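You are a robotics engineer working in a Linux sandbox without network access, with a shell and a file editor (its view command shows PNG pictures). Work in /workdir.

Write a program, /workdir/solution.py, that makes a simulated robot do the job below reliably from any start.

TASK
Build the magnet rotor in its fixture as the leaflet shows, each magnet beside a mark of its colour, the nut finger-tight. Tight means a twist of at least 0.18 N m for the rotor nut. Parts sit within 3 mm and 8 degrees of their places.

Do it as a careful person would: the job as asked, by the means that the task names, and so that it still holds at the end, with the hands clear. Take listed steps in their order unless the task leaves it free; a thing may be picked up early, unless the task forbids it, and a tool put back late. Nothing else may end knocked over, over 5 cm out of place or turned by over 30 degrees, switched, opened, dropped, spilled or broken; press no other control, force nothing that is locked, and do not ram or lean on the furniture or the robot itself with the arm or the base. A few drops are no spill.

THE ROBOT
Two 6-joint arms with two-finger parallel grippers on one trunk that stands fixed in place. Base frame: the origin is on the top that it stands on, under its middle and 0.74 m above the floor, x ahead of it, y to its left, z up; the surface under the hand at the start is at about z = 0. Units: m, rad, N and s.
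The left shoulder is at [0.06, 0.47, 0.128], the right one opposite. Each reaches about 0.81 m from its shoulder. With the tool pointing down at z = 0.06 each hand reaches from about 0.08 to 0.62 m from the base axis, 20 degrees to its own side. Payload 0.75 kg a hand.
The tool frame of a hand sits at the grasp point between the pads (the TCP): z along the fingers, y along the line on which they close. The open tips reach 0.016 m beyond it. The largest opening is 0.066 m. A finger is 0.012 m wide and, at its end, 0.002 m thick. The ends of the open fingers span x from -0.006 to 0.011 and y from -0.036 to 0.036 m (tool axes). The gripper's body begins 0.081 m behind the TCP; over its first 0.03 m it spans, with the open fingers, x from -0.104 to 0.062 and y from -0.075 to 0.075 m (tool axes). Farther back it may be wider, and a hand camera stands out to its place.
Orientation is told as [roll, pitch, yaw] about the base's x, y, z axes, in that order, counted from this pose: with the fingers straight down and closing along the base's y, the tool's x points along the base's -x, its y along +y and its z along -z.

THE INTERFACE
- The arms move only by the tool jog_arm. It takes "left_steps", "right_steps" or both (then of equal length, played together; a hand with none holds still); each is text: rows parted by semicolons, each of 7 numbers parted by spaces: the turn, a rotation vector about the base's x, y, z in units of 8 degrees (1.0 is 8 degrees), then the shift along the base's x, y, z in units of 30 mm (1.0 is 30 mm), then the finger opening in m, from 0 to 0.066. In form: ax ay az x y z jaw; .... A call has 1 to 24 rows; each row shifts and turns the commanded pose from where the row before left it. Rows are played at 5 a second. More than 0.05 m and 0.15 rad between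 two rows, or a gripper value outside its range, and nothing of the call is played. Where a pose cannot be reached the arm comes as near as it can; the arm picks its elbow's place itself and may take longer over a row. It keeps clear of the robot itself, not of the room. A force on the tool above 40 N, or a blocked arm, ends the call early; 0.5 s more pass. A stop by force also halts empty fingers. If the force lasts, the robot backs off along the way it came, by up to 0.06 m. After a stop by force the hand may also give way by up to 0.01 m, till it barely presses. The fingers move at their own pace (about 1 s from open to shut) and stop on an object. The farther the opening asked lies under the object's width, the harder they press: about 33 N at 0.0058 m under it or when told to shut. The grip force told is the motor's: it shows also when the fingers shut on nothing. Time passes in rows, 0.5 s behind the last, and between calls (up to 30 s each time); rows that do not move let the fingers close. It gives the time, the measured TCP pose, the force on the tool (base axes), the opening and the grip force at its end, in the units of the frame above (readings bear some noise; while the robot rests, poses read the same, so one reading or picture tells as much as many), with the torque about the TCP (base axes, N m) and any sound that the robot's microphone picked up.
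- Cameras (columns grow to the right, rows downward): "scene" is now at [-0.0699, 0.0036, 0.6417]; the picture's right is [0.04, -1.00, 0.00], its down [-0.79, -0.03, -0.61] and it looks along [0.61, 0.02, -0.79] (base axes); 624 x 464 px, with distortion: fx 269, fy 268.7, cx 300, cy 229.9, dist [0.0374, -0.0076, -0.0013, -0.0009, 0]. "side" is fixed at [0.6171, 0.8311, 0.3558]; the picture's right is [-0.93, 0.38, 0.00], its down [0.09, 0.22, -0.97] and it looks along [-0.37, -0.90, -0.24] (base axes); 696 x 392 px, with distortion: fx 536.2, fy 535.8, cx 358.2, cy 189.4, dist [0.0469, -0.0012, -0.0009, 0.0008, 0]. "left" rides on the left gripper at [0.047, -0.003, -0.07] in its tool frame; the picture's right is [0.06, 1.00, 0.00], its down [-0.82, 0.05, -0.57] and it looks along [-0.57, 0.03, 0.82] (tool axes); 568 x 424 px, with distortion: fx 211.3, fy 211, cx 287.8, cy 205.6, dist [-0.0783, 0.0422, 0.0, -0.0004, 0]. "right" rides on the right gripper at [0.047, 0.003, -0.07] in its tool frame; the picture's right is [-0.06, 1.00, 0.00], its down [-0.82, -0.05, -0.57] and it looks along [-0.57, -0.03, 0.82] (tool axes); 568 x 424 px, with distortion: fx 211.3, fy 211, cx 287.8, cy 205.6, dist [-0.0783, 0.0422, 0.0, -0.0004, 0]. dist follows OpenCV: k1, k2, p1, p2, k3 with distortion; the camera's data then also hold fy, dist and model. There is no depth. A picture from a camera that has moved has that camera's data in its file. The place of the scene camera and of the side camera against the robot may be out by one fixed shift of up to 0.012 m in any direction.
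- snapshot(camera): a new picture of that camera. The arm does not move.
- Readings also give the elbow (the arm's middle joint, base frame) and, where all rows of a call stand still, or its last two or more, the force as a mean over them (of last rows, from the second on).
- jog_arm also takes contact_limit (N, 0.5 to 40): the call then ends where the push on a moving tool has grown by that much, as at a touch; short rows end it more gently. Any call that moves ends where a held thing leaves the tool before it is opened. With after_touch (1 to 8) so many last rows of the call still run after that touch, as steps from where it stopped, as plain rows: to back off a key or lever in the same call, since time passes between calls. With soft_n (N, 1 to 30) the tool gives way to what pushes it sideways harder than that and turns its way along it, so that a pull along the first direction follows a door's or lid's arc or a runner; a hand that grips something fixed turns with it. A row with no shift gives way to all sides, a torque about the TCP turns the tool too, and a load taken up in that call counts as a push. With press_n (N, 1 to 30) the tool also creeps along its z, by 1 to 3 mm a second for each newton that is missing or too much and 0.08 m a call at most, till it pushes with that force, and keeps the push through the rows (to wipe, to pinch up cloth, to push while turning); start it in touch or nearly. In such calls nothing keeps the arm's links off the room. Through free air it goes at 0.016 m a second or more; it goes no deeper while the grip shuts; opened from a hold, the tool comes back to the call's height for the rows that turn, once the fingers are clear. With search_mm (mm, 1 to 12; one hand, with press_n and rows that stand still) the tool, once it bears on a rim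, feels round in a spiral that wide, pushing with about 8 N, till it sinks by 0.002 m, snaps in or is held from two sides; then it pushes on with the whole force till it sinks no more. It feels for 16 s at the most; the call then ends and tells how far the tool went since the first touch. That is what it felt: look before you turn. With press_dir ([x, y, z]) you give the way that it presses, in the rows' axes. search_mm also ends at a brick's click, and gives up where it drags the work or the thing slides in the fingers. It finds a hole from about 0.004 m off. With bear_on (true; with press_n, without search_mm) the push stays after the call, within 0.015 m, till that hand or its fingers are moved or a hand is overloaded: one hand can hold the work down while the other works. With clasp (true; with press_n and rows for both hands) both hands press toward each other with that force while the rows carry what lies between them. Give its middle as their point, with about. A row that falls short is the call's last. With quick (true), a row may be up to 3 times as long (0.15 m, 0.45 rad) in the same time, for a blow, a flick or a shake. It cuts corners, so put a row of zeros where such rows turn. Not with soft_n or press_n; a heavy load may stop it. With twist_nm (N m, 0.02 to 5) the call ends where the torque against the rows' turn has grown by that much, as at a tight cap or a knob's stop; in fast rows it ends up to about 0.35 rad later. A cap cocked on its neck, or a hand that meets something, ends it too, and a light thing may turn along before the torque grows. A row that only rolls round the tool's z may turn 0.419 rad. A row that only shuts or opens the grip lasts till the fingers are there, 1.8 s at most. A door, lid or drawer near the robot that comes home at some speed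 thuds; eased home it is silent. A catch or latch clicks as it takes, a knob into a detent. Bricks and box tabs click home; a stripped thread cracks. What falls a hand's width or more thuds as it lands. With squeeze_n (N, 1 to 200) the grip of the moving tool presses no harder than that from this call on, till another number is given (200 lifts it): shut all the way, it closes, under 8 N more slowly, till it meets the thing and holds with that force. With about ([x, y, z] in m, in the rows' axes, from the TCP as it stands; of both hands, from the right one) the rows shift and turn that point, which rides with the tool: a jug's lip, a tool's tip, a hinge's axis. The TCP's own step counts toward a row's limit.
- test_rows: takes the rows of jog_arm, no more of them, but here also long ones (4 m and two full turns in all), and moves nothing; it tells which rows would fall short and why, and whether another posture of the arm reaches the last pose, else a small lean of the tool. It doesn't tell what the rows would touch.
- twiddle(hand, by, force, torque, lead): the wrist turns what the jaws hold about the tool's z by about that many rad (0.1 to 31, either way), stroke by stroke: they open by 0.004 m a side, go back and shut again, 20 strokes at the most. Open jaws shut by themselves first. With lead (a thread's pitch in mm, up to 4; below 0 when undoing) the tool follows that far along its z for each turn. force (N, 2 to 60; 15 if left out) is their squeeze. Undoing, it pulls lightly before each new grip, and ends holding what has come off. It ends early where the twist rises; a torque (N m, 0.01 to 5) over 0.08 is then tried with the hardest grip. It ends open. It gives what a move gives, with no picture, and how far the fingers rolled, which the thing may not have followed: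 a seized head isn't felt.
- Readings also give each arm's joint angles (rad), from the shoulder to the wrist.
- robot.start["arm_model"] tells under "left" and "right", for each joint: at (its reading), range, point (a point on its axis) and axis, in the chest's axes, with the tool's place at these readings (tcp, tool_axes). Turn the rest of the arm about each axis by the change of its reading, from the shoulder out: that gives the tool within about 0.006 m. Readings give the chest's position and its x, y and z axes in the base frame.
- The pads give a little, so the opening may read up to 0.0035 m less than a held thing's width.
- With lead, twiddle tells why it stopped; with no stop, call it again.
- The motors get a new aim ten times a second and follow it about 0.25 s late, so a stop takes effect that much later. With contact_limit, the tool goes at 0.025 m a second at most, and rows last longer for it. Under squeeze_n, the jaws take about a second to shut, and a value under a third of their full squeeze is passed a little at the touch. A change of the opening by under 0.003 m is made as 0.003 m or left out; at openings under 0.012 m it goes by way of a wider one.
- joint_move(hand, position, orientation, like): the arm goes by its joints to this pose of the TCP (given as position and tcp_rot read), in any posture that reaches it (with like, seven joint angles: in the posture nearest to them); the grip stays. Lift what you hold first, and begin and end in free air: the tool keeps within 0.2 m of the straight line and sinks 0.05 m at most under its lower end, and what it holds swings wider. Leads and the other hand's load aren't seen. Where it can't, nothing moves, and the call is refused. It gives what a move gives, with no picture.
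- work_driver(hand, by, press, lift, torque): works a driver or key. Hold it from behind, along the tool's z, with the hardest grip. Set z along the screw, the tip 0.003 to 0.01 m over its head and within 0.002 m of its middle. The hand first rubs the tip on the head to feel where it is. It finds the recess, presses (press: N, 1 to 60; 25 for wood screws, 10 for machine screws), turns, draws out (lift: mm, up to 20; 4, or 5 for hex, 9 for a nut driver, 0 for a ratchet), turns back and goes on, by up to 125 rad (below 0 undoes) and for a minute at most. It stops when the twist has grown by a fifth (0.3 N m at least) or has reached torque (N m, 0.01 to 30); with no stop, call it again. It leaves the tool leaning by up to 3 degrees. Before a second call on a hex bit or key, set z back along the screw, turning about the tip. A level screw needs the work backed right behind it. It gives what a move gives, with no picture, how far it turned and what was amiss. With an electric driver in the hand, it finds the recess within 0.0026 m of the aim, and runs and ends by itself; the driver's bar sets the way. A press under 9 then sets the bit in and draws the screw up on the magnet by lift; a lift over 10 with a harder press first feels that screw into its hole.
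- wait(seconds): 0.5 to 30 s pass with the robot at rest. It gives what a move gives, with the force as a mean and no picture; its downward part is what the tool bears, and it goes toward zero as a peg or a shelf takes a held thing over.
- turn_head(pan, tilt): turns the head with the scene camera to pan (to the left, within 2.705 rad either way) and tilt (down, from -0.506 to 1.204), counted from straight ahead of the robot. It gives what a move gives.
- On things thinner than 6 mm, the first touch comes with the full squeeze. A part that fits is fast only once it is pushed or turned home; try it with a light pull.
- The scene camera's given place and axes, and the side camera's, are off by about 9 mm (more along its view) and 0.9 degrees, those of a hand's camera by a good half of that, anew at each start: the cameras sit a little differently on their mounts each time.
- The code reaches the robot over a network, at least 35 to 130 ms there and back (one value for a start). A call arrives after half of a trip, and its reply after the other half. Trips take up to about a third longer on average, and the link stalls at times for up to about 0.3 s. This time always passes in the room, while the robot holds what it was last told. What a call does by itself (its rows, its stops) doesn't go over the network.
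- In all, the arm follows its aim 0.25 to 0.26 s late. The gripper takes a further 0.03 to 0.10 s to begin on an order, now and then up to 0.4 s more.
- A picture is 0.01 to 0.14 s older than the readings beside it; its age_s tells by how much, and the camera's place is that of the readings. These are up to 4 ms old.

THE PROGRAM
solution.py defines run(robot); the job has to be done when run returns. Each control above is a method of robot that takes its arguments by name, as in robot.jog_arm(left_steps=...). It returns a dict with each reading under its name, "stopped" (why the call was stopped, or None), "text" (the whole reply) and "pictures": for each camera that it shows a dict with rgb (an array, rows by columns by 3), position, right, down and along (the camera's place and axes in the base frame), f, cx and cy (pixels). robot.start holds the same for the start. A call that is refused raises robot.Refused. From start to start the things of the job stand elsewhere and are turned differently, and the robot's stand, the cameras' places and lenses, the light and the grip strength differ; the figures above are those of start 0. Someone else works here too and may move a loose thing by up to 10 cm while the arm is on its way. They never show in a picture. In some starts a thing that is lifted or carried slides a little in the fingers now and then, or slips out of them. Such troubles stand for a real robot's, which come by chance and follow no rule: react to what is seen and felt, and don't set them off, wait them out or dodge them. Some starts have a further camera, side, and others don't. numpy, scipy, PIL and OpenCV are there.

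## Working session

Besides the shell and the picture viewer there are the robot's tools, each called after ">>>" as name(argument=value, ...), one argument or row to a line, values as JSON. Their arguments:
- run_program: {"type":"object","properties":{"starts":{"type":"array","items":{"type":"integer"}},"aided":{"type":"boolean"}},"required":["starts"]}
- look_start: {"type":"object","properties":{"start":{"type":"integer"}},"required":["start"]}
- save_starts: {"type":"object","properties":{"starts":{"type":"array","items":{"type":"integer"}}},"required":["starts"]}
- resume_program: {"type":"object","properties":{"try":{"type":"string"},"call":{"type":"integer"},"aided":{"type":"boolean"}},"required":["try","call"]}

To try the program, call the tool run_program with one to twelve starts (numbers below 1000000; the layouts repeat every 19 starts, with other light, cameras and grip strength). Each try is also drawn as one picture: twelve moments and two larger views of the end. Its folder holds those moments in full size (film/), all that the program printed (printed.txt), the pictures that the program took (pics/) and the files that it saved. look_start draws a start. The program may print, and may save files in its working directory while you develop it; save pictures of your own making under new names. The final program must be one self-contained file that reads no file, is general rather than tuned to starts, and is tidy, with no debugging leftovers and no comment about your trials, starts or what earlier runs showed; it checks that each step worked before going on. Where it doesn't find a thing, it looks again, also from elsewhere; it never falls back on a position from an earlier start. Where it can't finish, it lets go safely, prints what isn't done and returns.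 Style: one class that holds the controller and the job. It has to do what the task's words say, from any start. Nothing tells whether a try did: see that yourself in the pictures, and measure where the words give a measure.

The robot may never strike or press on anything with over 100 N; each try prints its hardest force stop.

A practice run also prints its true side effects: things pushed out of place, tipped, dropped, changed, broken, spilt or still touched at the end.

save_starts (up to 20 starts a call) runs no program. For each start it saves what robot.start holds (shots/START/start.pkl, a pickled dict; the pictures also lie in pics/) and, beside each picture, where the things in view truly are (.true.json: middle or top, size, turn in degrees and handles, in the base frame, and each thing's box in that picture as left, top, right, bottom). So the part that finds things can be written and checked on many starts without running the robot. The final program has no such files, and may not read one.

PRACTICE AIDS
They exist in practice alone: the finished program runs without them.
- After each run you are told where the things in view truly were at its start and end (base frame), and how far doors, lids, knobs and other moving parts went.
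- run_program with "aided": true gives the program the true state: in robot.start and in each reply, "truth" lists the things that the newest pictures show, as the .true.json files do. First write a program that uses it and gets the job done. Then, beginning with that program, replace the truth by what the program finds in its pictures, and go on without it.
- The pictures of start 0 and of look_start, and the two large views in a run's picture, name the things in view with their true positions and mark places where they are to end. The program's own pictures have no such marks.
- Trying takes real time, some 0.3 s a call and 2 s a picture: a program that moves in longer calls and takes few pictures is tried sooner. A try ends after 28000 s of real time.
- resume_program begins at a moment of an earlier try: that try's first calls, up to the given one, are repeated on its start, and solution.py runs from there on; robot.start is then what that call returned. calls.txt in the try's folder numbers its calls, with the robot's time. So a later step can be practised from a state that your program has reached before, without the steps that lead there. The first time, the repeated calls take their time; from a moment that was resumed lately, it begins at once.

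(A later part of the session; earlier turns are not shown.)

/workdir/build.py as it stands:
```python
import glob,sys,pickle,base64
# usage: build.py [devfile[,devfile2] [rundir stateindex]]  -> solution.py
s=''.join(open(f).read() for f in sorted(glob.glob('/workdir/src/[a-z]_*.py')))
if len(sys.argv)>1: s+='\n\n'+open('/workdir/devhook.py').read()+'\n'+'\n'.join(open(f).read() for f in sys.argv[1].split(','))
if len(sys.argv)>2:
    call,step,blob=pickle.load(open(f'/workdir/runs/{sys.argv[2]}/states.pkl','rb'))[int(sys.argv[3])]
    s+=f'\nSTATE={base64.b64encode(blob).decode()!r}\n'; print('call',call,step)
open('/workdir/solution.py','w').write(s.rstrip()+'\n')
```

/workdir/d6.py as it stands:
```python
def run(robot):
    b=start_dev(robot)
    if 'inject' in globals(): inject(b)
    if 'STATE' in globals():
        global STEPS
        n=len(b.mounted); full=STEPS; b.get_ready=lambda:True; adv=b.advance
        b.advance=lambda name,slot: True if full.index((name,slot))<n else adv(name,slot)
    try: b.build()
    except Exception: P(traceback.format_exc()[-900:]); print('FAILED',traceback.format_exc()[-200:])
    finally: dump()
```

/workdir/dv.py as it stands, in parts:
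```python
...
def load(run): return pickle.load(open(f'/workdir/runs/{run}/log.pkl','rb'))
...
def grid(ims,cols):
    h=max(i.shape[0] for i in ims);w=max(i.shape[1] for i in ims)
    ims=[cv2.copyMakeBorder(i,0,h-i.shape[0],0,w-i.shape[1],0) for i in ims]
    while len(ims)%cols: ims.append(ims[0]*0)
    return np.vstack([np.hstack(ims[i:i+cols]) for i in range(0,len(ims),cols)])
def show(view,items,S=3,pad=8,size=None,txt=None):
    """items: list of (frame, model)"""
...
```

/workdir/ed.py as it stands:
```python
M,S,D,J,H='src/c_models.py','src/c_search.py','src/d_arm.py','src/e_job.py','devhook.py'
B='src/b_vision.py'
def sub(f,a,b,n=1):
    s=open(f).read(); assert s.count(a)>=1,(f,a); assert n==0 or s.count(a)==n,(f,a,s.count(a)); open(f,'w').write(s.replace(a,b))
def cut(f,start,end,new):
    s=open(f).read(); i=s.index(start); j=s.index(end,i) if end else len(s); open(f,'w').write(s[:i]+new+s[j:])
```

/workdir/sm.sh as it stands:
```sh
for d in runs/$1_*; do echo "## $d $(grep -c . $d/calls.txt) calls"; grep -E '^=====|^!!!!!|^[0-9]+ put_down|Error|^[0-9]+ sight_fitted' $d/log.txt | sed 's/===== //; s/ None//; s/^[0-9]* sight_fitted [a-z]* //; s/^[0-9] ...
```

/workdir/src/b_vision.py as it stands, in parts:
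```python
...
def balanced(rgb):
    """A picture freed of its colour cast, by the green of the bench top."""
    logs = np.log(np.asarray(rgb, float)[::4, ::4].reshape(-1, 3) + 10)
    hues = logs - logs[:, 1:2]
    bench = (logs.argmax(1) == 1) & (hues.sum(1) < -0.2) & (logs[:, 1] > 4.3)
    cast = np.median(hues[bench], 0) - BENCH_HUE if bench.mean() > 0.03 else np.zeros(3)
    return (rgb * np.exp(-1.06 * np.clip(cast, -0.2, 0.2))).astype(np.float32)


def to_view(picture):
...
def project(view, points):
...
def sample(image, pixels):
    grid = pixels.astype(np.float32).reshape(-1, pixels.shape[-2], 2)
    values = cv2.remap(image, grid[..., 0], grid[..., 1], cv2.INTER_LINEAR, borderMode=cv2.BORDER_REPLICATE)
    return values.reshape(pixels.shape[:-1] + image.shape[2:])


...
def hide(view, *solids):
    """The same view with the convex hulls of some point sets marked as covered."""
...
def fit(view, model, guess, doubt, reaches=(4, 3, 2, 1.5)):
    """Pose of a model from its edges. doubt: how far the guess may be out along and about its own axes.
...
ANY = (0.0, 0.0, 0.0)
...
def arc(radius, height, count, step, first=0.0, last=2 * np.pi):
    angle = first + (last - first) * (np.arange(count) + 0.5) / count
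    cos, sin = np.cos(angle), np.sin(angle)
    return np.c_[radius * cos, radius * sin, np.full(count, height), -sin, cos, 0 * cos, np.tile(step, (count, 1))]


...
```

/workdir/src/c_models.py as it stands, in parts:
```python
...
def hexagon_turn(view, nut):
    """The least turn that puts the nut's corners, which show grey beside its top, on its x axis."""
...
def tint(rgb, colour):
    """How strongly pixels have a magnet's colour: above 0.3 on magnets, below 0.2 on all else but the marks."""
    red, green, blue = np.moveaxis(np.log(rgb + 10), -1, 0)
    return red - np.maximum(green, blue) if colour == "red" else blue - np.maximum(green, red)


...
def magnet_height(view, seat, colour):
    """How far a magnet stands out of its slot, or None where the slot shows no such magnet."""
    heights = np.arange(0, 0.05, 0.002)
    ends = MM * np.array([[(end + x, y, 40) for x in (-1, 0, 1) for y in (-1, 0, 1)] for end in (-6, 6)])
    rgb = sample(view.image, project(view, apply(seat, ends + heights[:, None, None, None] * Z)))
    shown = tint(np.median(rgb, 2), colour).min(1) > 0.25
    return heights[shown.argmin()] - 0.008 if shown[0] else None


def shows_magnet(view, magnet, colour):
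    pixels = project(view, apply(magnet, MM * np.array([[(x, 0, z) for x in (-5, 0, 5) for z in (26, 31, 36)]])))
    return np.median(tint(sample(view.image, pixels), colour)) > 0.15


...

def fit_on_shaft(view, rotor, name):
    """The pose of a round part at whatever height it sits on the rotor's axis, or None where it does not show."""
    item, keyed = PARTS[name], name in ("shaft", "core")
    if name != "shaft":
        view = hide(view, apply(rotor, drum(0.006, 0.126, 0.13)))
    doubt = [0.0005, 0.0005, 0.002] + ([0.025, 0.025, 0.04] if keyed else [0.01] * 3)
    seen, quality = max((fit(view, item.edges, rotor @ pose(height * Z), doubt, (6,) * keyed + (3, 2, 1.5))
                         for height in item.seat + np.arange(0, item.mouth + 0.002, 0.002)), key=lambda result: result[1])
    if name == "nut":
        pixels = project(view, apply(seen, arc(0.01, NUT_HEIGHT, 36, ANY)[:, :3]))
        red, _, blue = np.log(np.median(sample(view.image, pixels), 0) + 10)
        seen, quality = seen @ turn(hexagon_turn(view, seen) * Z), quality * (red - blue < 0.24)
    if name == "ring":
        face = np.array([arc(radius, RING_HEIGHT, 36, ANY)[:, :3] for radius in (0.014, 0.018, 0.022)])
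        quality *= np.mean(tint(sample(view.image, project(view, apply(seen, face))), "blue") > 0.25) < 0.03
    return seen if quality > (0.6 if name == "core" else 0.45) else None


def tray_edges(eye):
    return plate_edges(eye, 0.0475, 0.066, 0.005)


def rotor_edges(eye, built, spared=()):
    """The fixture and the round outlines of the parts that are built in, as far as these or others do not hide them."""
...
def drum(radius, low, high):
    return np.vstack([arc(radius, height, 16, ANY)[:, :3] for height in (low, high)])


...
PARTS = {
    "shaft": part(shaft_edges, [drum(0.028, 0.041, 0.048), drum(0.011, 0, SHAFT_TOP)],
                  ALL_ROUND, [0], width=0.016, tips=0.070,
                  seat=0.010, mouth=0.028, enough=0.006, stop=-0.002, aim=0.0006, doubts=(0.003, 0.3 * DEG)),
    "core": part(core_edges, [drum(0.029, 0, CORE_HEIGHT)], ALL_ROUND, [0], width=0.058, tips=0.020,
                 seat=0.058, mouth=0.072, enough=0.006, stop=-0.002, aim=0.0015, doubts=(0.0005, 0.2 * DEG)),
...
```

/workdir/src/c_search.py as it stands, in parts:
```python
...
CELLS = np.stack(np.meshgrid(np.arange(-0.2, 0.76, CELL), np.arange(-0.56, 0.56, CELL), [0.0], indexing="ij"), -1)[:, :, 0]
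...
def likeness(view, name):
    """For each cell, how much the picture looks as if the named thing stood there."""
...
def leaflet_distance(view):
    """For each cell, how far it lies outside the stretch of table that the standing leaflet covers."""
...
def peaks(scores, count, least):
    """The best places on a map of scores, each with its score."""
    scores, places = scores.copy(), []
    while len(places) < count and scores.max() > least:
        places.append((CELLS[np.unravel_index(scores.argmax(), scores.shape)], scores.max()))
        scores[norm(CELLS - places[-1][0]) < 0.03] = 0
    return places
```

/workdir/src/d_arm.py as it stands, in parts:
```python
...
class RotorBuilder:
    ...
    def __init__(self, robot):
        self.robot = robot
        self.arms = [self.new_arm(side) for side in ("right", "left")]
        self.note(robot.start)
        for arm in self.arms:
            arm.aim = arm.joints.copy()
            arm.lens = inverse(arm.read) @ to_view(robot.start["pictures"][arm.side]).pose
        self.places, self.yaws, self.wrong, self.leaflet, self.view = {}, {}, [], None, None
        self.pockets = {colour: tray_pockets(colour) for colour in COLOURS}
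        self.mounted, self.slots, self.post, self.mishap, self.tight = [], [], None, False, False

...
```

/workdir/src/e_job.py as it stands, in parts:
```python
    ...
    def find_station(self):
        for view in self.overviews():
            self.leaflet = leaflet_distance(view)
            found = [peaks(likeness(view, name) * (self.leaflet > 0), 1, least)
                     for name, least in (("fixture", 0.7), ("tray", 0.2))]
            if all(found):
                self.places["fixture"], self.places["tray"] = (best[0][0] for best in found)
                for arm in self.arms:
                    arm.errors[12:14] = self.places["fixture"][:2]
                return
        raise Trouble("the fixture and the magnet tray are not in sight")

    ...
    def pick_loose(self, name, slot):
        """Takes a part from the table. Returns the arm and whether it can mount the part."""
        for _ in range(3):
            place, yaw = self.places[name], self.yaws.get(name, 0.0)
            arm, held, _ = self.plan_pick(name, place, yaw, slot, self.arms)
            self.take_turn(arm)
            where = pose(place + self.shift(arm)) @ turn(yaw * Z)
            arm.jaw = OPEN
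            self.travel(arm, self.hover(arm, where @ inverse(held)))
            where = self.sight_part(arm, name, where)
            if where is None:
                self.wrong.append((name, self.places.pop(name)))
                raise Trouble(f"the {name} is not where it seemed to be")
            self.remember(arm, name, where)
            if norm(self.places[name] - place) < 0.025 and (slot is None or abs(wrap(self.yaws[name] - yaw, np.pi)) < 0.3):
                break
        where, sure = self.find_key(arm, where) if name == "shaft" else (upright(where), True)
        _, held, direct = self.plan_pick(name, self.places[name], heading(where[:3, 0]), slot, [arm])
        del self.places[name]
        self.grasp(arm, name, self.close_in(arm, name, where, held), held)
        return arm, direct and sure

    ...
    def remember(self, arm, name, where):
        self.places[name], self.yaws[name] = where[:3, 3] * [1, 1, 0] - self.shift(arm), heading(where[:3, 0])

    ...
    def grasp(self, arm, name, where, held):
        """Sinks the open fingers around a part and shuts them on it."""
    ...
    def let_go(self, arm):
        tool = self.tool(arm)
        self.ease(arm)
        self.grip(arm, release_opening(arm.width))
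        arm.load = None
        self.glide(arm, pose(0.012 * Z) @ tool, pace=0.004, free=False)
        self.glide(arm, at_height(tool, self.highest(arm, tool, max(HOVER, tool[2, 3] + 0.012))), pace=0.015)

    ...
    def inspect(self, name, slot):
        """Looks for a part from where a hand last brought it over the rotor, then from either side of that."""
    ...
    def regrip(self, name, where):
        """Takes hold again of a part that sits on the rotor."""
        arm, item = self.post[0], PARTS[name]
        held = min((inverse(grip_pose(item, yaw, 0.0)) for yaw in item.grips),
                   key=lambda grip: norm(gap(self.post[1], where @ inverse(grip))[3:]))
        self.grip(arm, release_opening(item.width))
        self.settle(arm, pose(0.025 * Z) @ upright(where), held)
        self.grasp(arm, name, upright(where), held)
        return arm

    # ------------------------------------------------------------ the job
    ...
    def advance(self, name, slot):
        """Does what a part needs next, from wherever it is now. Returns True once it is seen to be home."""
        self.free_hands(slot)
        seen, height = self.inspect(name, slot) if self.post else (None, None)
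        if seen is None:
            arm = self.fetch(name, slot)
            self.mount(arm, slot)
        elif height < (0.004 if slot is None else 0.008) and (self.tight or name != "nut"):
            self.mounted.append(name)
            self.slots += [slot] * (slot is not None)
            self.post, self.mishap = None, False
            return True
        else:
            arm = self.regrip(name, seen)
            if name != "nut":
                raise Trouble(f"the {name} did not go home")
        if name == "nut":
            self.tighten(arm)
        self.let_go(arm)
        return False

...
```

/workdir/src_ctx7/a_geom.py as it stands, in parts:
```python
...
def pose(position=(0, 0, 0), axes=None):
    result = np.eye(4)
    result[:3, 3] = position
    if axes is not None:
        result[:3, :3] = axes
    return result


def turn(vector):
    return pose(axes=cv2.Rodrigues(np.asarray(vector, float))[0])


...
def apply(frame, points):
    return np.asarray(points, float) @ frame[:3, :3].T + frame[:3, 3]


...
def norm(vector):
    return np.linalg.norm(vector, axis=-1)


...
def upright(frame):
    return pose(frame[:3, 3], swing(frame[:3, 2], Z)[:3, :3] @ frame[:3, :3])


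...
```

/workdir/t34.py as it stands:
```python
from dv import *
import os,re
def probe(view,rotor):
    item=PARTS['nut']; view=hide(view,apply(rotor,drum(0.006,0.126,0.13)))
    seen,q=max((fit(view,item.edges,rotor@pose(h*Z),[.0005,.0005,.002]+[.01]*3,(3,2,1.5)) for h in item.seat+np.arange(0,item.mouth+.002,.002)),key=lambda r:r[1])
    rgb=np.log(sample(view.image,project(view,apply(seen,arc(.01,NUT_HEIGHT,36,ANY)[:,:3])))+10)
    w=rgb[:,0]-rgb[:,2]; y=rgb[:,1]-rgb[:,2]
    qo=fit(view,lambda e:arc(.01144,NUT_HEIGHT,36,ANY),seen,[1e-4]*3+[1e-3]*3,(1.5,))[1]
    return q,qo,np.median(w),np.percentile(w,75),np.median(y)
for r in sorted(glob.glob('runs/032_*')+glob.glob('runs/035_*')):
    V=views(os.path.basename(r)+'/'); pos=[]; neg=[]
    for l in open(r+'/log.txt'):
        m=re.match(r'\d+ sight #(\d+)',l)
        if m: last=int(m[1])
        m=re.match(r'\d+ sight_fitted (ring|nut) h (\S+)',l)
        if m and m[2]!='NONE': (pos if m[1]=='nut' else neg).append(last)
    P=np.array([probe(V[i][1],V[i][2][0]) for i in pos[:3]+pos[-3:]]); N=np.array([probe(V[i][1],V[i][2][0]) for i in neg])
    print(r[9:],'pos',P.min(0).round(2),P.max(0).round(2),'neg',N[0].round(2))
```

```bash
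cd /workdir && python - <<'E'
from ed import *
cut(M,'''def fit_on_shaft(view, rotor, name):''','''def tray_edges(eye):''','''def fit_on_shaft(view, rotor, name):
    """The pose of a round part at whatever height it sits on the rotor's axis, or None where it does not show."""
    item, keyed = PARTS[name], name in ("shaft", "core")
    if name != "shaft":
        view = hide(view, apply(rotor, drum(0.006, 0.126, 0.13)))
    doubt = [0.0005, 0.0005, 0.002] + ([0.025, 0.025, 0.04] if keyed else [0.01] * 3)
    seen, quality = max((fit(view, item.edges, rotor @ pose(height * Z), doubt, (6,) * keyed + (3, 2, 1.5))
                         for height in item.seat + np.arange(0, item.mouth + 0.002, 0.002)), key=lambda result: result[1])

    def face(*radii):
        points = np.array([arc(radius, item.height, 36, ANY)[:, :3] for radius in radii])
        return sample(view.image, project(view, apply(seen, points)))

    if name == "nut":
        red, _, blue = np.log(face(0.01)[0].T + 10)
        steel = np.percentile(red - blue, 75) < 0.19
        return seen @ turn(hexagon_turn(view, seen) * Z) if quality > 0.36 and steel else None
    if name == "ring" and np.mean(tint(face(0.014, 0.018, 0.022), "blue") > 0.22) > 0.03:
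        return None
    return seen if quality > (0.6 if name == "core" else 0.45) else None


''')
sub(M,"colour)) > 0.15\n","colour)) > 0.22\n")
sub(M,"colour).min(1) > 0.25","colour).min(1) > 0.22")
sub(J,'''        seen, height = self.inspect(name, slot) if self.post else (None, None)
''','''        seen, height = self.inspect(name, slot) if self.post and not self.misled else (None, None)
        self.misled = False
''')
sub(J,'''        self.grasp(arm, name, upright(where), held)
        return arm
''','''        self.misled = True  # until the fingers bear the sighting out
        self.grasp(arm, name, upright(where), held)
        self.misled = False
        return arm
''')
sub(D,"self.mounted, self.slots, self.post, self.mishap, self.tight = [], [], None, False, False","self.mounted, self.slots, self.post = [], [], None\n        self.mishap, self.misled, self.tight = False, False, False")
sub(J,'''        self.remember(arm, name, where)
        self.let_go(arm)
''','''        self.remember(arm, name, where)
        self.let_go(arm)
        self.post = None
''')
E
cat > t36.py <<'E'
from dv import *
import dv,json,sys
NM={'collared shaft':'shaft','rotor core':'core','balance ring':'ring','rotor nut':'nut'}
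def truth(s):
    T={}
    for f in glob.glob(f'shots/{s}/pics/*.true.json'):
        for t in json.load(open(f))['things']: T.setdefault(t['name'],{})[tuple(t['centre'])]=t
    R={NM[n]:np.array(list(T[n])[0])*[1,1,0] for n in NM if n in T}
    B=np.array(list(T['blue magnet'])).mean(0)*[1,1,0]; R['fixture']=B+[.009,.21,0]; R['tray']=B-[.026,0,0]; R['stand']=R['fixture']+[-.005,.17,0]; return R
if sys.argv[1]=='raw': dv.balanced=lambda rgb: np.asarray(rgb,np.float32)
stats={}
for s in range(38):
    R=truth(s); v=to_view(pickle.load(open(f'shots/{s}/start.pkl','rb'))['pictures']['scene'])
    leaf=leaflet_distance(v); F=peaks(likeness(v,'fixture')*(leaf>0),1,.3)[0][0]; off=F-R['fixture']
    free=(leaf>0)&(norm(CELLS)>.05); f2=free&(np.abs(CELLS-F)[...,:2]>[.04,.05]).any(-1)&(np.abs(CELLS-R['tray']-off)[...,:2]>[.045,.065]).any(-1)
    for n in R:
        S=likeness(v,n)*(free if n in('fixture','tray') else f2); near=norm(CELLS-R[n]-off)<.03
        others=np.any([norm(CELLS-R[k]-off)<.04 for k in R],0)
        stats.setdefault(n,[]).append((S[near].max(),S[~others].max(),s))
for n,l in stats.items():
    l=np.array(l); print(n,'true',np.sort(l[:,0])[[0,1,2,3,4,len(l)//2]].round(2),l[np.argsort(l[:,0])[:4],2].astype(int),'false',np.sort(l[:,1])[[-1,-2,-3,len(l)//2]].round(2))
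E
python t36.py raw > v/o2.txt & python t36.py bal; wait; echo raw; cat v/o2.txt
```

```text
shaft true [0.27 0.5  0.57 0.62 0.64 0.75] [21 31 20  4] false [0.69 0.66 0.59 0.37]
core true [0.58 0.63 0.68 0.76 0.76 0.95] [19  8 37 14] false [0.75 0.54 0.52 0.42]
ring true [0.28 0.36 0.65 0.69 0.75 0.95] [21  4 31 37] false [0.76 0.71 0.6  0.3 ]
nut true [0.79 0.81 0.87 0.88 0.91 1.06] [16 19 35 37] false [0.68 0.67 0.65 0.47]
fixture true [0.76 0.96 0.98 0.99 1.01 1.21] [21 31  4 10] false [0.58 0.47 0.43 0.27]
tray true [0.53 0.53 0.56 0.63 0.71 0.95] [14 33 12 18] false [1.17 0.93 0.9  0.71]
stand true [1.08 1.15 1.16 1.17 1.19 1.32] [ 1 21 14 35] false [0.99 0.98 0.97 0.69]
raw
shaft true [0.39 0.53 0.54 0.56 0.63 0.75] [21 31  4 20] false [0.69 0.66 0.59 0.37]
core true [0.55 0.63 0.66 0.72 0.76 0.96] [19  8 37 13] false [0.75 0.54 0.52 0.43]
ring true [0.5  0.53 0.71 0.72 0.75 0.95] [ 4 21 31 37] false [0.76 0.71 0.6  0.31]
nut true [0.8  0.87 0.89 0.91 0.91 1.07] [16 35 19 37] false [0.67 0.67 0.65 0.47]
fixture true [0.84 1.02 1.04 1.06 1.06 1.21] [21 10 23 37] false [0.47 0.42 0.38 0.27]
tray true [0.   0.48 0.55 0.6  0.6  0.94] [ 4 14 31 12] false [1.18 0.98 0.97 0.69]
stand true [1.08 1.16 1.17 1.2  1.21 1.32] [ 1 14 35 20] false [0.99 0.98 0.97 0.69]
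```

```bash
cd /workdir && cat > t37.py <<'E'
from dv import *
ims=[]
for s in (21,4,31):
    p=pickle.load(open(f'shots/{s}/start.pkl','rb'))['pictures']['scene']; raw=np.asarray(p['rgb']); b=balanced(raw)
    print(s,(b.sum((0,1))/raw.sum((0,1))).round(2),np.median(raw[250:300,200:400],(0,1)))
    ims+= [cv2.resize(np.ascontiguousarray(x[110:340,130:500,::-1].clip(0,255).astype(np.uint8)),None,fx=1.5,fy=1.5) for x in (raw,b)]
cv2.imwrite('v/a.png',grid(ims,2))
E
python t37.py
```

```text
21 [0.91 1.   1.03] [181. 194. 160.]
4 [0.92 1.   1.05] [157. 173. 139.]
31 [0.95 1.   1.05] [191. 218. 175.]
```

View /workdir/v/a.png

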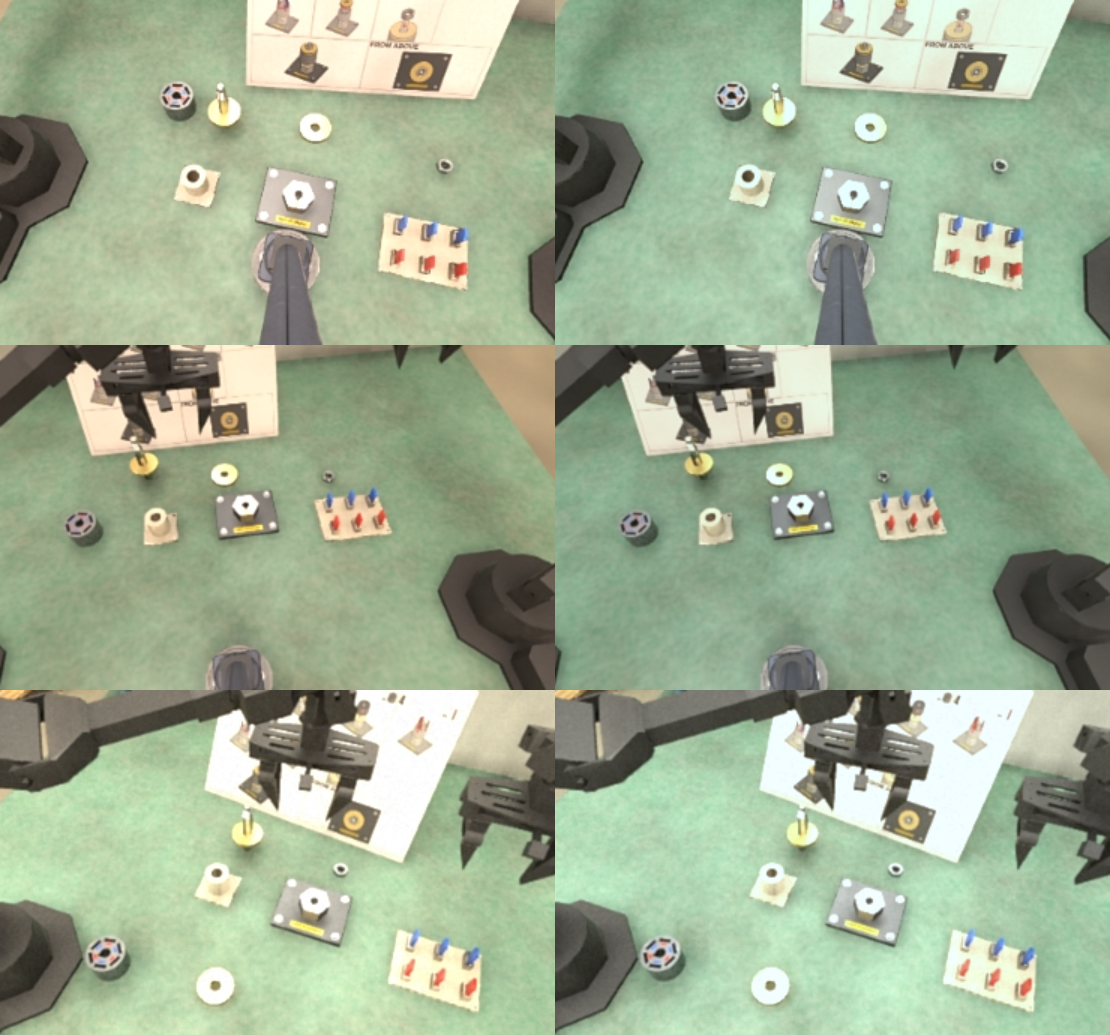

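```bash
cd /workdir && python - <<'E'
from ed import *
sub(B,'''    """A picture freed of its colour cast, by the green of the bench top."""
    logs = np.log(np.asarray(rgb, float)[::4, ::4].reshape(-1, 3) + 10)
''','''    """A picture freed of its colour cast, by the green of the bench top. Glare stays white."""
    rgb = np.asarray(rgb, np.float32)
    logs = np.log(rgb[::4, ::4].reshape(-1, 3) + 10)
''')
sub(B,'''    return (rgb * np.exp(-1.06 * np.clip(cast, -0.2, 0.2))).astype(np.float32)''','''    return np.clip(rgb * np.exp(-1.06 * np.clip(cast, -0.2, 0.2)), 255 - 2 * (255 - rgb), 255).astype(np.float32)''')
E
python t36.py bal & python t34.py > v/o2.txt; wait; cat v/o2.txt
```

```text
shaft true [0.56 0.64 0.66 0.67 0.68 0.76] [20  1  4  5] false [0.69 0.66 0.59 0.37]
core true [0.63 0.63 0.71 0.76 0.79 0.95] [ 8 19 37 14] false [0.75 0.54 0.52 0.42]
ring true [0.75 0.82 0.83 0.84 0.85 0.96] [30 33  3 36] false [0.76 0.71 0.6  0.31]
nut true [0.79 0.82 0.87 0.88 0.91 1.07] [16 19 35 37] false [0.68 0.67 0.65 0.48]
fixture true [0.84 0.98 0.99 1.01 1.04 1.21] [21  4 10 23] false [0.47 0.44 0.39 0.27]
tray true [0.53 0.53 0.56 0.63 0.71 0.95] [14 33 12 18] false [1.17 0.93 0.9  0.71]
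stand true [1.08 1.16 1.17 1.21 1.22 1.33] [ 1 14 35 33] false [0.99 0.98 0.97 0.69]
start19 pos [0.65 0.75 0.   0.02 0.03] [0.81 0.96 0.03 0.06 0.05] neg [0.41 0.42 0.15 0.22 0.13]
start20 pos [ 0.7   0.43 -0.07 -0.06 -0.03] [0.85 1.   0.   0.08 0.01] neg [0.38 0.31 0.53 0.54 0.43]
start23 pos [ 0.61  0.5  -0.    0.01  0.02] [0.8  0.94 0.02 0.04 0.04] neg [0.49 0.44 0.5  0.55 0.39]
start26 pos [0.62 0.67 0.05 0.06 0.04] [0.78 0.89 0.07 0.08 0.07] neg [0.41 0.27 0.53 0.58 0.42]
start29 pos [ 0.71  0.83 -0.06 -0.06 -0.02] [ 0.81  0.94 -0.01 -0.01 -0.  ] neg [0.36 0.36 0.46 0.54 0.38]
start30 pos [0.68 0.78 0.03 0.04 0.04] [0.87 0.9  0.07 0.08 0.07] neg [0.38 0.3  0.43 0.62 0.37]
start31 pos [0.46 0.39 0.03 0.04 0.05] [0.7  0.75 0.05 0.07 0.07] neg [0.37 0.26 0.53 0.6  0.45]
start32 pos [0.62 0.48 0.03 0.04 0.04] [0.81 0.9  0.06 0.06 0.05] neg [0.48 0.39 0.59 0.61 0.46]
start33 pos [0.68 0.6  0.05 0.06 0.05] [0.9  0.92 0.07 0.09 0.07] neg [0.48 0.37 0.45 0.61 0.39]
start35 pos [0.67 0.85 0.03 0.03 0.04] [0.8  0.96 0.06 0.06 0.05] neg [0.56 0.44 0.34 0.54 0.29]
start36 pos [0.64 0.69 0.02 0.03 0.04] [0.8  0.92 0.07 0.08 0.07] neg [0.44 0.36 0.13 0.3  0.11]
start37 pos [ 0.48  0.47  0.    0.02 -0.  ] [0.58 0.67 0.02 0.06 0.03] neg [ 0.56  0.53  0.01  0.16 -0.  ]
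```

```bash
cd /workdir && sed -i 's/(("fixture", 0.7), ("tray", 0.2))/(("fixture", 0.62), ("tray", 0.25))/' src/e_job.py && cat > t38.py <<'E'
import sys; sys.argv=['','x']
exec(open('t36.py').read().split("stats={}")[0])
o=[]
for s in range(38):
    R=truth(s); v=to_view(pickle.load(open(f'shots/{s}/start.pkl','rb'))['pictures']['scene'])
    leaf=leaflet_distance(v); F=peaks(likeness(v,'fixture')*(leaf>0),1,.3)[0][0]; T=peaks(likeness(v,'tray')*(leaf>0),1,.1)[0]
    o.append(f'{s}:{np.round((F-R["fixture"])[:2]*1e3).astype(int)}{np.round((T[0]-F-R["tray"]+R["fixture"])[:2]*1e3).astype(int)}')
print(' '.join(o))
E
python t38.py; cat t6.py | head -30
```

```text
0:[  6 -10][-5 -6] 1:[-8 12][1 0] 2:[-2  0][-5 -2] 3:[ 6 -6][  3 -10] 4:[ 2 -2][-5  0] 5:[ 8 -2][-1  0] 6:[-4 22][-5  0] 7:[12  2][-1 -6] 8:[-2 16][-3 -4] 9:[0 2][-9  6] 10:[-12  -2][-1 -2] 11:[18 14][-1 -2] 12:[ 12 -10][-3 -4] 13:[-2 -2][-3  2] 14:[ 8 18][-3 -6] 15:[ 14 -20][-1 -4] 16:[-2 12][-5  4] 17:[ 8 -6][-1  2] 18:[14 12][-7  2] 19:[-10  -4][1 0] 20:[-12  -4][-1  0] 21:[  6 -12][-1  2] 22:[-14  -6][-5 -2] 23:[18 26][-7  2] 24:[-10  18][-5  2] 25:[-20  -6][-3  4] 26:[16  8][-5 -4] 27:[24  8][-5 -8] 28:[6 6][-9 -6] 29:[-8  4][-3  6] 30:[16 -8][-7  0] 31:[-4  6][-9  2] 32:[12 12][-1 -8] 33:[10  8][-5 -2] 34:[-6  6][-3  4] 35:[-4  0][-3 -4] 36:[-16   6][-3  6] 37:[-6 -6][-5  0]
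from dv import *
import sys
rng=np.random.default_rng(0); Q=[];D=[]
for run in sorted(glob.glob('runs/023_*')+glob.glob('runs/030_*')):
    V=views(run[5:]+'/')
    for i,(t,v,fr) in enumerate(V):
        if t in('held red','held blue'):
            g=fr[0]@pose(.035*Z)@twist(np.array([rng.normal()*.001,0,rng.normal()*.002,0,rng.normal()*.08,0]))@pose(-.035*Z)
            s,q=slid_magnet(v,g,t[5:]); s,q2=fit(v,PARTS[t[5:]].edges,s,[0.001,0.0004,0.002,0.01,0.05,0.01],(2,1.5))
            d=gap(np.eye(4),inverse(fr[0])@s); Q.append(q); D.append(d)
            if q<.55 or abs(d[0])>.002 or abs(d[2])>.003: print(run[5:],i,t,f'{q:.2f} {q2:.2f}',fmt(inverse(fr[0])@s))
print(len(Q),np.percentile(Q,[0,5,50]),np.std(D,0)*[1e3,1e3,1e3,57,57,57])
```

```bash
cd /workdir && sed -i "s/023_\*/032_*/; s/030_\*/035_*/" t6.py && python t6.py | tail -12 && python build.py && python lint.py | tail -5; python build.py d6.py
```

```text
032_start20 59 held red 0.74 0.62 [-2.05 -0.05  0.29] [-0.13  3.18  0.01]
032_start20 61 held red 0.69 1.00 [ 4.24 -0.02  0.06] [-0.08 -7.11 -0.01]
032_start23 119 held blue 0.83 0.94 [ 1.02  0.12 -3.51] [-0.02  3.8  -0.04]
032_start26 89 held blue 0.86 0.81 [-0.67 -0.48  4.15] [-0.09 -3.89  0.03]
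032_start29 46 held red 0.94 0.97 [ 5.54  0.14 -0.19] [-0.22 -8.3  -0.01]
032_start29 50 held red 0.95 1.00 [ 2.36  0.1  -1.58] [ 0.03 -1.67  0.1 ]
032_start29 59 held red 0.81 0.79 [-2.66 -0.06  1.2 ] [-0.2   2.71 -0.09]
032_start30 57 held red 0.84 0.82 [-0.94 -0.11  3.29] [ 0.03 -0.5   0.01]
032_start30 91 held blue 0.75 0.63 [-2.12 -0.12  2.5 ] [-0.03  1.16  0.01]
035_start36 69 held red 0.66 1.00 [-2.35 -0.14 -0.25] [0.19 3.5  0.03]
035_start36 88 held blue 0.87 0.64 [-2.23  0.03  1.69] [-0.    2.09 -0.01]
342 [0.62195945 0.71847504 0.84624334] [0.78119841 0.15007444 1.21876331 0.16077652 1.4032099  0.05746193]
unused local place in obstacles
unused local aside in travel
unused local middle in plan_spot
unused globals ['magnet_edges', 'run']
unknown attrs set() unused {'__init__', 'build'}
```

>>> run_program(
  starts=[37,31,38,40,41,46],
  aided=true,
)

```text
start 37: the program ran to its end; ended at 1058 s after 811 calls; force stops 0; side effects: none; picture: runs/037_start37/film.png
truly, at the start (base frame, m): collared shaft middle [0.157, -0.073, 0.06], turned -120.0 degrees; rotor core middle [0.366, 0.09, 0.02], turned -171.0 degrees; red magnet middle [0.249, -0.166, 0.026], turned -90.0 degrees; blue magnet middle [0.301, -0.166, 0.026], turned -90.0 degrees; red magnet middle [0.249, -0.21, 0.026], turned -90.0 degrees; blue magnet middle [0.301, -0.21, 0.026], turned -90.0 degrees; red magnet middle [0.249, -0.254, 0.026], turned -90.0 degrees; blue magnet middle [0.301, -0.254, 0.026], turned -90.0 degrees; balance ring middle [0.142, 0.13, 0.005], turned -5.0 degrees; rotor nut middle [0.323, -0.083, 0.006], turned -165.0 degrees; leaflet middle [0.651, -0.119, 0.133], turned -91.0 degrees
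truly, at the end (base frame, m): collared shaft middle [0.31, 0.0, 0.07], turned -90.0 degrees; rotor core middle [0.31, -0.001, 0.078], turned -89.0 degrees; red magnet middle [0.32, 0.018, 0.078], turned -119.0 degrees; blue magnet middle [0.331, 0.0, 0.078], turned 1.0 degrees; red magnet middle [0.289, -0.001, 0.078], turned 1.0 degrees; blue magnet middle [0.299, 0.018, 0.078], turned -59.0 degrees; red magnet middle [0.32, -0.019, 0.078], turned -59.0 degrees; blue magnet middle [0.299, -0.019, 0.078], turned -119.0 degrees; balance ring middle [0.31, -0.001, 0.103], turned 24.0 degrees; rotor nut middle [0.31, 0.0, 0.113], turned 99.0 degrees
The rotor is built and its nut is tight.

start 31: the program ran to its end; ended at 1591 s after 1141 calls; force stops 0; side effects: none; picture: runs/037_start31/film.png
truly, at the start (base frame, m): collared shaft middle [0.401, 0.202, 0.06], turned 57.0 degrees; rotor core middle [0.111, 0.323, 0.02], turned -139.0 degrees; red magnet middle [0.249, -0.116, 0.026], turned -90.0 degrees; blue magnet middle [0.301, -0.116, 0.026], turned -90.0 degrees; red magnet middle [0.249, -0.16, 0.026], turned -90.0 degrees; blue magnet middle [0.301, -0.16, 0.026], turned -90.0 degrees; red magnet middle [0.249, -0.204, 0.026], turned -90.0 degrees; blue magnet middle [0.301, -0.204, 0.026], turned -90.0 degrees; balance ring middle [0.13, 0.154, 0.005], turned 129.0 degrees; rotor nut middle [0.409, 0.023, 0.006], turned -75.0 degrees; leaflet middle [0.587, 0.118, 0.133], turned -97.0 degrees
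truly, at the end (base frame, m): collared shaft middle [0.31, 0.05, 0.07], turned -91.0 degrees; rotor core middle [0.31, 0.049, 0.078], turned -90.0 degrees; red magnet middle [0.321, 0.067, 0.078], turned 60.0 degrees; blue magnet middle [0.331, 0.049, 0.078], turned -1.0 degrees; red magnet middle [0.289, 0.049, 0.078], turned 0.0 degrees; blue magnet middle [0.3, 0.067, 0.078], turned 120.0 degrees; red magnet middle [0.321, 0.031, 0.078], turned 120.0 degrees; blue magnet middle [0.299, 0.031, 0.078], turned 60.0 degrees; balance ring middle [0.31, 0.05, 0.103], turned 145.0 degrees; rotor nut middle [0.31, 0.05, 0.113], turned -82.0 degrees
Trouble: the nut is no longer where it was
The rotor is built and its nut is tight.

start 38: the program ran to its end; ended at 772 s after 545 calls; force stops 0; side effects: none; picture: runs/037_start38/film.png
truly, at the start (base frame, m): collared shaft middle [0.295, -0.2, 0.06], turned -121.0 degrees; rotor core middle [0.263, 0.075, 0.02], turned -37.0 degrees; red magnet middle [0.149, -0.266, 0.026], turned -90.0 degrees; blue magnet middle [0.201, -0.266, 0.026], turned -90.0 degrees; red magnet middle [0.149, -0.31, 0.026], turned -90.0 degrees; blue magnet middle [0.201, -0.31, 0.026], turned -90.0 degrees; red magnet middle [0.149, -0.354, 0.026], turned -90.0 degrees; blue magnet middle [0.201, -0.354, 0.026], turned -90.0 degrees; balance ring middle [0.292, 0.217, 0.005], turned 112.0 degrees; rotor nut middle [0.202, -0.195, 0.006], turned -6.0 degrees; leaflet middle [0.533, -0.206, 0.133], turned -105.0 degrees
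truly, at the end (base frame, m): collared shaft middle [0.21, -0.1, 0.07], turned -90.0 degrees; rotor core middle [0.21, -0.1, 0.078], turned -90.0 degrees; red magnet middle [0.22, -0.082, 0.078], turned 60.0 degrees; blue magnet middle [0.201, -0.266, 0.026], turned -90.0 degrees; red magnet middle [0.189, -0.1, 0.078], turned -1.0 degrees; blue magnet middle [0.201, -0.31, 0.026], turned -90.0 degrees; red magnet middle [0.113, -0.123, 0.003], turned -24.0 degrees; blue magnet middle [0.201, -0.354, 0.026], turned -90.0 degrees; balance ring middle [0.292, 0.217, 0.005], turned 112.0 degrees; rotor nut middle [0.202, -0.195, 0.006], turned -6.0 degrees
Trouble: the red is not where it seemed to be
Trouble: the red is not where it seemed to be
Trouble: the red is not where it seemed to be
Trouble: the red is not where it seemed to be
Trouble: the red is not where it seemed to be
Trouble: the red is not where it seemed to be
Trouble: the red is no longer where it was
Trouble: the red is no longer where it was
Trouble: the red is no longer where it was
Trouble: the red is not in sight
Trouble: the red is no longer where it was
Trouble: the red is no longer where it was
Not done: fitting the red magnet, blue magnet, blue magnet, blue magnet, ring, nut.

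start 40: the program ran to its end; ended at 1123 s after 842 calls; force stops 0; side effects: none; picture: runs/037_start40/film.png
truly, at the start (base frame, m): collared shaft middle [0.227, 0.152, 0.06], turned 60.0 degrees; rotor core middle [0.244, 0.243, 0.02], turned -19.0 degrees; red magnet middle [0.049, -0.166, 0.026], turned -90.0 degrees; blue magnet middle [0.101, -0.166, 0.026], turned -90.0 degrees; red magnet middle [0.049, -0.21, 0.026], turned -90.0 degrees; blue magnet middle [0.101, -0.21, 0.026], turned -90.0 degrees; red magnet middle [0.049, -0.254, 0.026], turned -90.0 degrees; blue magnet middle [0.101, -0.254, 0.026], turned -90.0 degrees; balance ring middle [0.252, -0.007, 0.005], turned -12.0 degrees; rotor nut middle [0.227, -0.234, 0.006], turned -161.0 degrees; leaflet middle [0.44, -0.059, 0.133], turned -82.0 degrees
truly, at the end (base frame, m): collared shaft middle [0.11, 0.0, 0.07], turned -90.0 degrees; rotor core middle [0.111, 0.0, 0.078], turned -89.0 degrees; red magnet middle [0.121, 0.018, 0.078], turned 60.0 degrees; blue magnet middle [0.132, 0.0, 0.078], turned 1.0 degrees; red magnet middle [0.09, 0.0, 0.078], turned 1.0 degrees; blue magnet middle [0.1, 0.018, 0.078], turned -59.0 degrees; red magnet middle [0.122, -0.018, 0.078], turned 121.0 degrees; blue magnet middle [0.1, -0.019, 0.078], turned -120.0 degrees; balance ring middle [0.11, 0.0, 0.103], turned -11.0 degrees; rotor nut middle [0.11, 0.0, 0.112], turned 157.0 degrees; leaflet middle [0.44, -0.059, 0.133], turned -82.0 degrees
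Trouble: the core is no longer where it was
The rotor is built and its nut is tight.

start 41: the program ran to its end; ended at 1289 s after 935 calls; force stops 0; side effects: none; picture: runs/037_start41/film.png
truly, at the start (base frame, m): collared shaft middle [0.278, 0.014, 0.06], turned -176.0 degrees; rotor core middle [0.345, 0.145, 0.02], turned -2.0 degrees; red magnet middle [0.149, -0.066, 0.026], turned -90.0 degrees; blue magnet middle [0.201, -0.066, 0.026], turned -90.0 degrees; red magnet middle [0.149, -0.11, 0.026], turned -90.0 degrees; blue magnet middle [0.201, -0.11, 0.026], turned -90.0 degrees; red magnet middle [0.149, -0.154, 0.026], turned -90.0 degrees; blue magnet middle [0.201, -0.154, 0.026], turned -90.0 degrees; balance ring middle [0.324, 0.336, 0.005], turned 130.0 degrees; rotor nut middle [0.345, -0.031, 0.006], turned -144.0 degrees; leaflet middle [0.535, 0.112, 0.133], turned -95.0 degrees
truly, at the end (base frame, m): collared shaft middle [0.21, 0.1, 0.07], turned -91.0 degrees; rotor core middle [0.21, 0.1, 0.078], turned -91.0 degrees; red magnet middle [0.221, 0.118, 0.078], turned -120.0 degrees; blue magnet middle [0.231, 0.1, 0.078], turned 179.0 degrees; red magnet middle [0.189, 0.1, 0.078], turned 178.0 degrees; blue magnet middle [0.2, 0.118, 0.078], turned 119.0 degrees; red magnet middle [0.22, 0.081, 0.078], turned 119.0 degrees; blue magnet middle [0.2, 0.082, 0.078], turned -121.0 degrees; balance ring middle [0.21, 0.1, 0.103], turned 89.0 degrees; rotor nut middle [0.21, 0.1, 0.113], turned -144.0 degrees; leaflet middle [0.535, 0.112, 0.133], turned -95.0 degrees
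The rotor is built and its nut is tight.

start 46: the program ran to its end; ended at 1359 s after 1061 calls; force stops 0; side effects: none; picture: runs/037_start46/film.png
truly, at the start (base frame, m): collared shaft middle [0.439, 0.186, 0.06], turned 159.0 degrees; rotor core middle [0.516, 0.294, 0.02], turned -58.0 degrees; red magnet middle [0.299, -0.116, 0.026], turned -90.0 degrees; blue magnet middle [0.351, -0.116, 0.026], turned -90.0 degrees; red magnet middle [0.299, -0.16, 0.026], turned -90.0 degrees; blue magnet middle [0.351, -0.16, 0.026], turned -90.0 degrees; red magnet middle [0.299, -0.204, 0.026], turned -90.0 degrees; blue magnet middle [0.351, -0.204, 0.026], turned -90.0 degrees; balance ring middle [0.141, 0.152, 0.005], turned 32.0 degrees; rotor nut middle [0.416, -0.176, 0.006], turned -136.0 degrees; leaflet middle [0.657, -0.004, 0.133], turned -76.0 degrees
truly, at the end (base frame, m): collared shaft middle [0.36, 0.05, 0.07], turned -92.0 degrees; rotor core middle [0.36, 0.05, 0.078], turned -92.0 degrees; red magnet middle [0.371, 0.068, 0.078], turned -121.0 degrees; blue magnet middle [0.381, 0.049, 0.078], turned 178.0 degrees; red magnet middle [0.339, 0.05, 0.078], turned 178.0 degrees; blue magnet middle [0.35, 0.068, 0.078], turned -62.0 degrees; red magnet middle [0.37, 0.031, 0.078], turned 118.0 degrees; blue magnet middle [0.349, 0.032, 0.078], turned -121.0 degrees; balance ring middle [0.36, 0.049, 0.103], turned -68.0 degrees; rotor nut middle [0.36, 0.05, 0.113], turned -143.0 degrees
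The rotor is built and its nut is tight.
```

```bash
cd /workdir; sh sm.sh 037 | cut -c1-700; awk '/===== red 5/{f=1} f' runs/037_start38/log.txt | cut -c1-300 | head -50
```

```text
## runs/037_start31 1141 calls
shaft [0] h-3.9;core [2] h-1.0;red 1 [4];put_down h0.0;red 3 [6];put_down h2.0;red 5 [8];put_down h2.0;blue 0 [10];put_down h-2.0;blue 2 [12];put_down h-2.0;blue 4 [14];put_down h0.0;ring [16] h-4.1;nut [18];!!!!! the nut is no longer where it was [fetch, pick_loose, close_in];nut [19];put_down h10.2 h9.1 h7.9 h6.9 h5.6 h4.3 h2.6 h1.4;nut [20] h2.5;

## runs/037_start37 811 calls
shaft [0] h-2.7;core [2] h-1.3;red 1 [4];put_down h2.0;red 3 [6] h0.0;red 5 [8] h0.0;blue 0 [10] h0.0;blue 2 [12] h0.0;blue 4 [14] h0.0;ring [16] h-4.0;nut [18];put_down h10.2 h8.7 h7.6 h6.6 h5.4 h3.8 h2.5 h1.0 h2.8;

## runs/037_start38 545 calls
shaft [0] h0.7;core [2];put_down h-1.7;red 1 [4] h2.0;red 3 [6] h2.0;red 5 [8];put_down;!!!!! the red is not where it seemed to be [fetch, pick_loose];red 5 [9];!!!!! the red is not where it seemed to be [fetch, pick_loose];red 5 [10];!!!!! the red is not where it seemed to be [fetch, pick_loose];red 5 [11];!!!!! the red is not where it seemed to be [fetch, pick_loose];red 5 [12];!!!!! the red is not where it seemed to be [fetch, pick_loose];red 5 [13];!!!!! the red is not where it seemed to be [fetch, pick_loose];red 5 [14];!!!!! the red is no longer where it was [fetch, pick_magnet, close_in];red 5 [15];!!!!! the red is no longer where it was [fetch, pick_magnet, close_in];red 5 [16];!!!!!

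## runs/037_start40 842 calls
shaft [0] h-0.2;core [2];!!!!! the core is no longer where it was [fetch, pick_loose, close_in];core [3];core [4] h-0.8;red 1 [5] h2.0;red 3 [7];put_down h2.0;red 5 [9] h2.0;blue 0 [11] h0.0;blue 2 [13] h-2.0;blue 4 [15] h-2.0;ring [17] h-1.7;nut [19] h10.3 h9.3 h8.5 h7.7 h7.2 h6.2 h5.2 h5.0 h4.1 h3.6 h2.5 h2.0 h0.8 h1.4;

## runs/037_start41 935 calls
shaft [0] h-1.3;core [2] h-2.1;red 1 [4] h2.0;red 3 [6];put_down h2.0;red 5 [8];put_down h2.0;blue 0 [10] h0.0;blue 2 [12];put_down h-2.0;blue 4 [14];put_down h0.0;ring [16] h-3.8;nut [18];put_down h10.3 h8.7 h7.7 h6.5 h5.1 h4.1 h2.2 h1.3 h1.6;

## runs/037_start46 1061 calls
shaft [0] h-0.8;core [2] h-1.0;red 1 [4];put_down h2.0;red 3 [6];put_down h2.0;red 5 [8];put_down h0.0;blue 0 [10];put_down h0.0;blue 2 [12];put_down h-2.0;blue 4 [14];put_down h-2.0;ring [16] h-1.8;nut [18];put_down h10.1 h9.5 h8.1 h6.4 h5.4 h3.6 h3.1 h1.1 h1.5;

===== red 5 [8]
382 plan_pick red right direct=False lean 32
   jump [ 0.4  0.2  0.3 -0.4 -0.   2.8] now [-0.1  0.1  0.4 -0.   0.4  4.9] [207. -98.]
389 sight #64 r tray_edges q0.72 [ 3.1 -7.5  0.9] [ 0.6  0.1 -2.3]
394 sight #65 r magnet_edgesred0.016 q0.95 [-0.   2.4 -1.3] [ 0.1 -0.5 -1.2]
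398 sight #66 r magnet_edgesred0.016 q0.87 [-0.1  0.5  2.7] [1.9 0.1 3.2]
408 sink None (-19.0,-8.9,50.5|5) (-14.6,-7.5,45.0|0) (-7.6,-4.8,40.7|1) (-4.4,-2.7,36.9|-0) (-1.7,-0.8,33.0|0) (-0.0,-0.1,29.7|2) (2.5,1.1,25.9|3) (3.9,1.7,23.1|4) (2.0,0.5,19.3|5) (1.1,0.4,14.7|5) (0.9,0.5,11.2|4) (-0.7,-0.2,6.5|5) F5 e2.45
412 sink None (-0.7,-0.2,6.5|5) (-0.2,-0.4,4.7|5) (-0.1,-0.1,2.5|4) (-0.4,-0.3,1.5|4) (-0.4,-0.1,-0.4|6) F6 e2.46
416 held #67 red q0.58 w3.9 [-1.7  0.3 -0.2] [-0.4  4.  -0.1]
432 travel miss [  3.7 -22.7   8.3]
438 held #68 red q0.39 w3.9 [6.5 0.  0.8] [ -0.1 -10.5  -0. ]
446 sink red (-11.7,-54.8,8.1|1) (-9.4,-49.6,2.5|1) (-6.9,-39.4,1.8|1) (-5.3,-31.2,0.4|1) (-4.9,-23.2,0.4|5) (-3.5,-18.6,-0.0|7) F11 e2.33
453 put_down {'ring': array([296., 220.]), 'nut': array([ 202., -198.]), 'red': array([  96., -119.])}
453 plan_pick red right direct=True lean 0
464 travel miss [ 3.7 -9.9 12.9]
464 sight #69 r magnet_edgesred q0.87 NONE [ 100.5 -108.9  -41.7] [  8.6   9.9 -99.3]
!!!!! the red is not where it seemed to be ['fp2', 'advance', 'fetch', 'pick_loose']
===== red 5 [9]
475 travel miss [ 0.3 -0.4 35. ]
478 survey fixture[ 212 -106] tray[ 179 -322] stand[198  70] ring[296 220] nut[ 202 -198] red[ 116 -128]
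478 plan_pick red right direct=True lean 0
486 travel miss [-2.7 -8.4 42.4]
486 sight #70 r magnet_edgesred q0.83 NONE [ 166.9 -122.7   15.5] [  9.5 -12.6 -79.4]
!!!!! the red is not where it seemed to be ['fp2', 'advance', 'fetch', 'pick_loose']
===== red 5 [10]
496 travel miss [ 0.5 -1.4 38.2]
498 survey fixture[ 212 -106] tray[ 179 -322] stand[198  70] ring[296 220] nut[ 202 -198] red[  94 -118]
498 plan_pick red right direct=True lean 0
506 travel miss [ -2.  -10.1  41.8]
506 sight #71 r magnet_edgesred q0.70 NONE [ 121.9 -125.2  -19.4] [10.3 -6.3 43.9]
!!!!! the red is not where it seemed to be ['fp2', 'advance', 'fetch', 'pick_loose']
===== red 5 [11]
517 travel miss [ 0.9 -1.1 36.9]
519 survey fixture[ 212 -106] tray[ 179 -322] stand[198  70] ring[296 220] nut[ 202 -198] red[ 116 -128]
519 plan_pick red right direct=True lean 0
528 travel miss [-3.2 -9.4 43.5]
528 sight #72 r magnet_edgesred q0.82 NONE [ 164.8 -124.9   24.3] [  8.3 -14.5 -79.6]
!!!!! the red is not where it seemed to be ['fp2', 'advance', 'fetch', 'pick_loose']
===== red 5 [12]
538 travel miss [ 0.9 -0.3 38.5]
540 survey fixture[ 212 -106] tray[ 179 -322] stand[198  70] ring[296 220] nut[ 202 -198] red[  94 -118]
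540 plan_pick red right direct=True lean 0
549 travel miss [-2.3 -9.9 41. ]
549 sight #73 r magnet_edgesred q0.85 NONE [ 100.3 -109.6  -39.9] [   9.7    9.6 -117.5]
!!!!! the red is not where it seemed to be ['fp2', 'advance', 'fetch', 'pick_loose']
===== red 5 [13]
559 travel miss [ 1.1 -0.9 34.9]
562 survey fixture[ 212 -106] tray[ 179 -322] stand[198  70] ring[296 220] nut[ 202 -198] red[ 116 -128]
562 plan_pick red right direct=True lean 0
570 travel miss [ -3.  -10.3  43. ]
```

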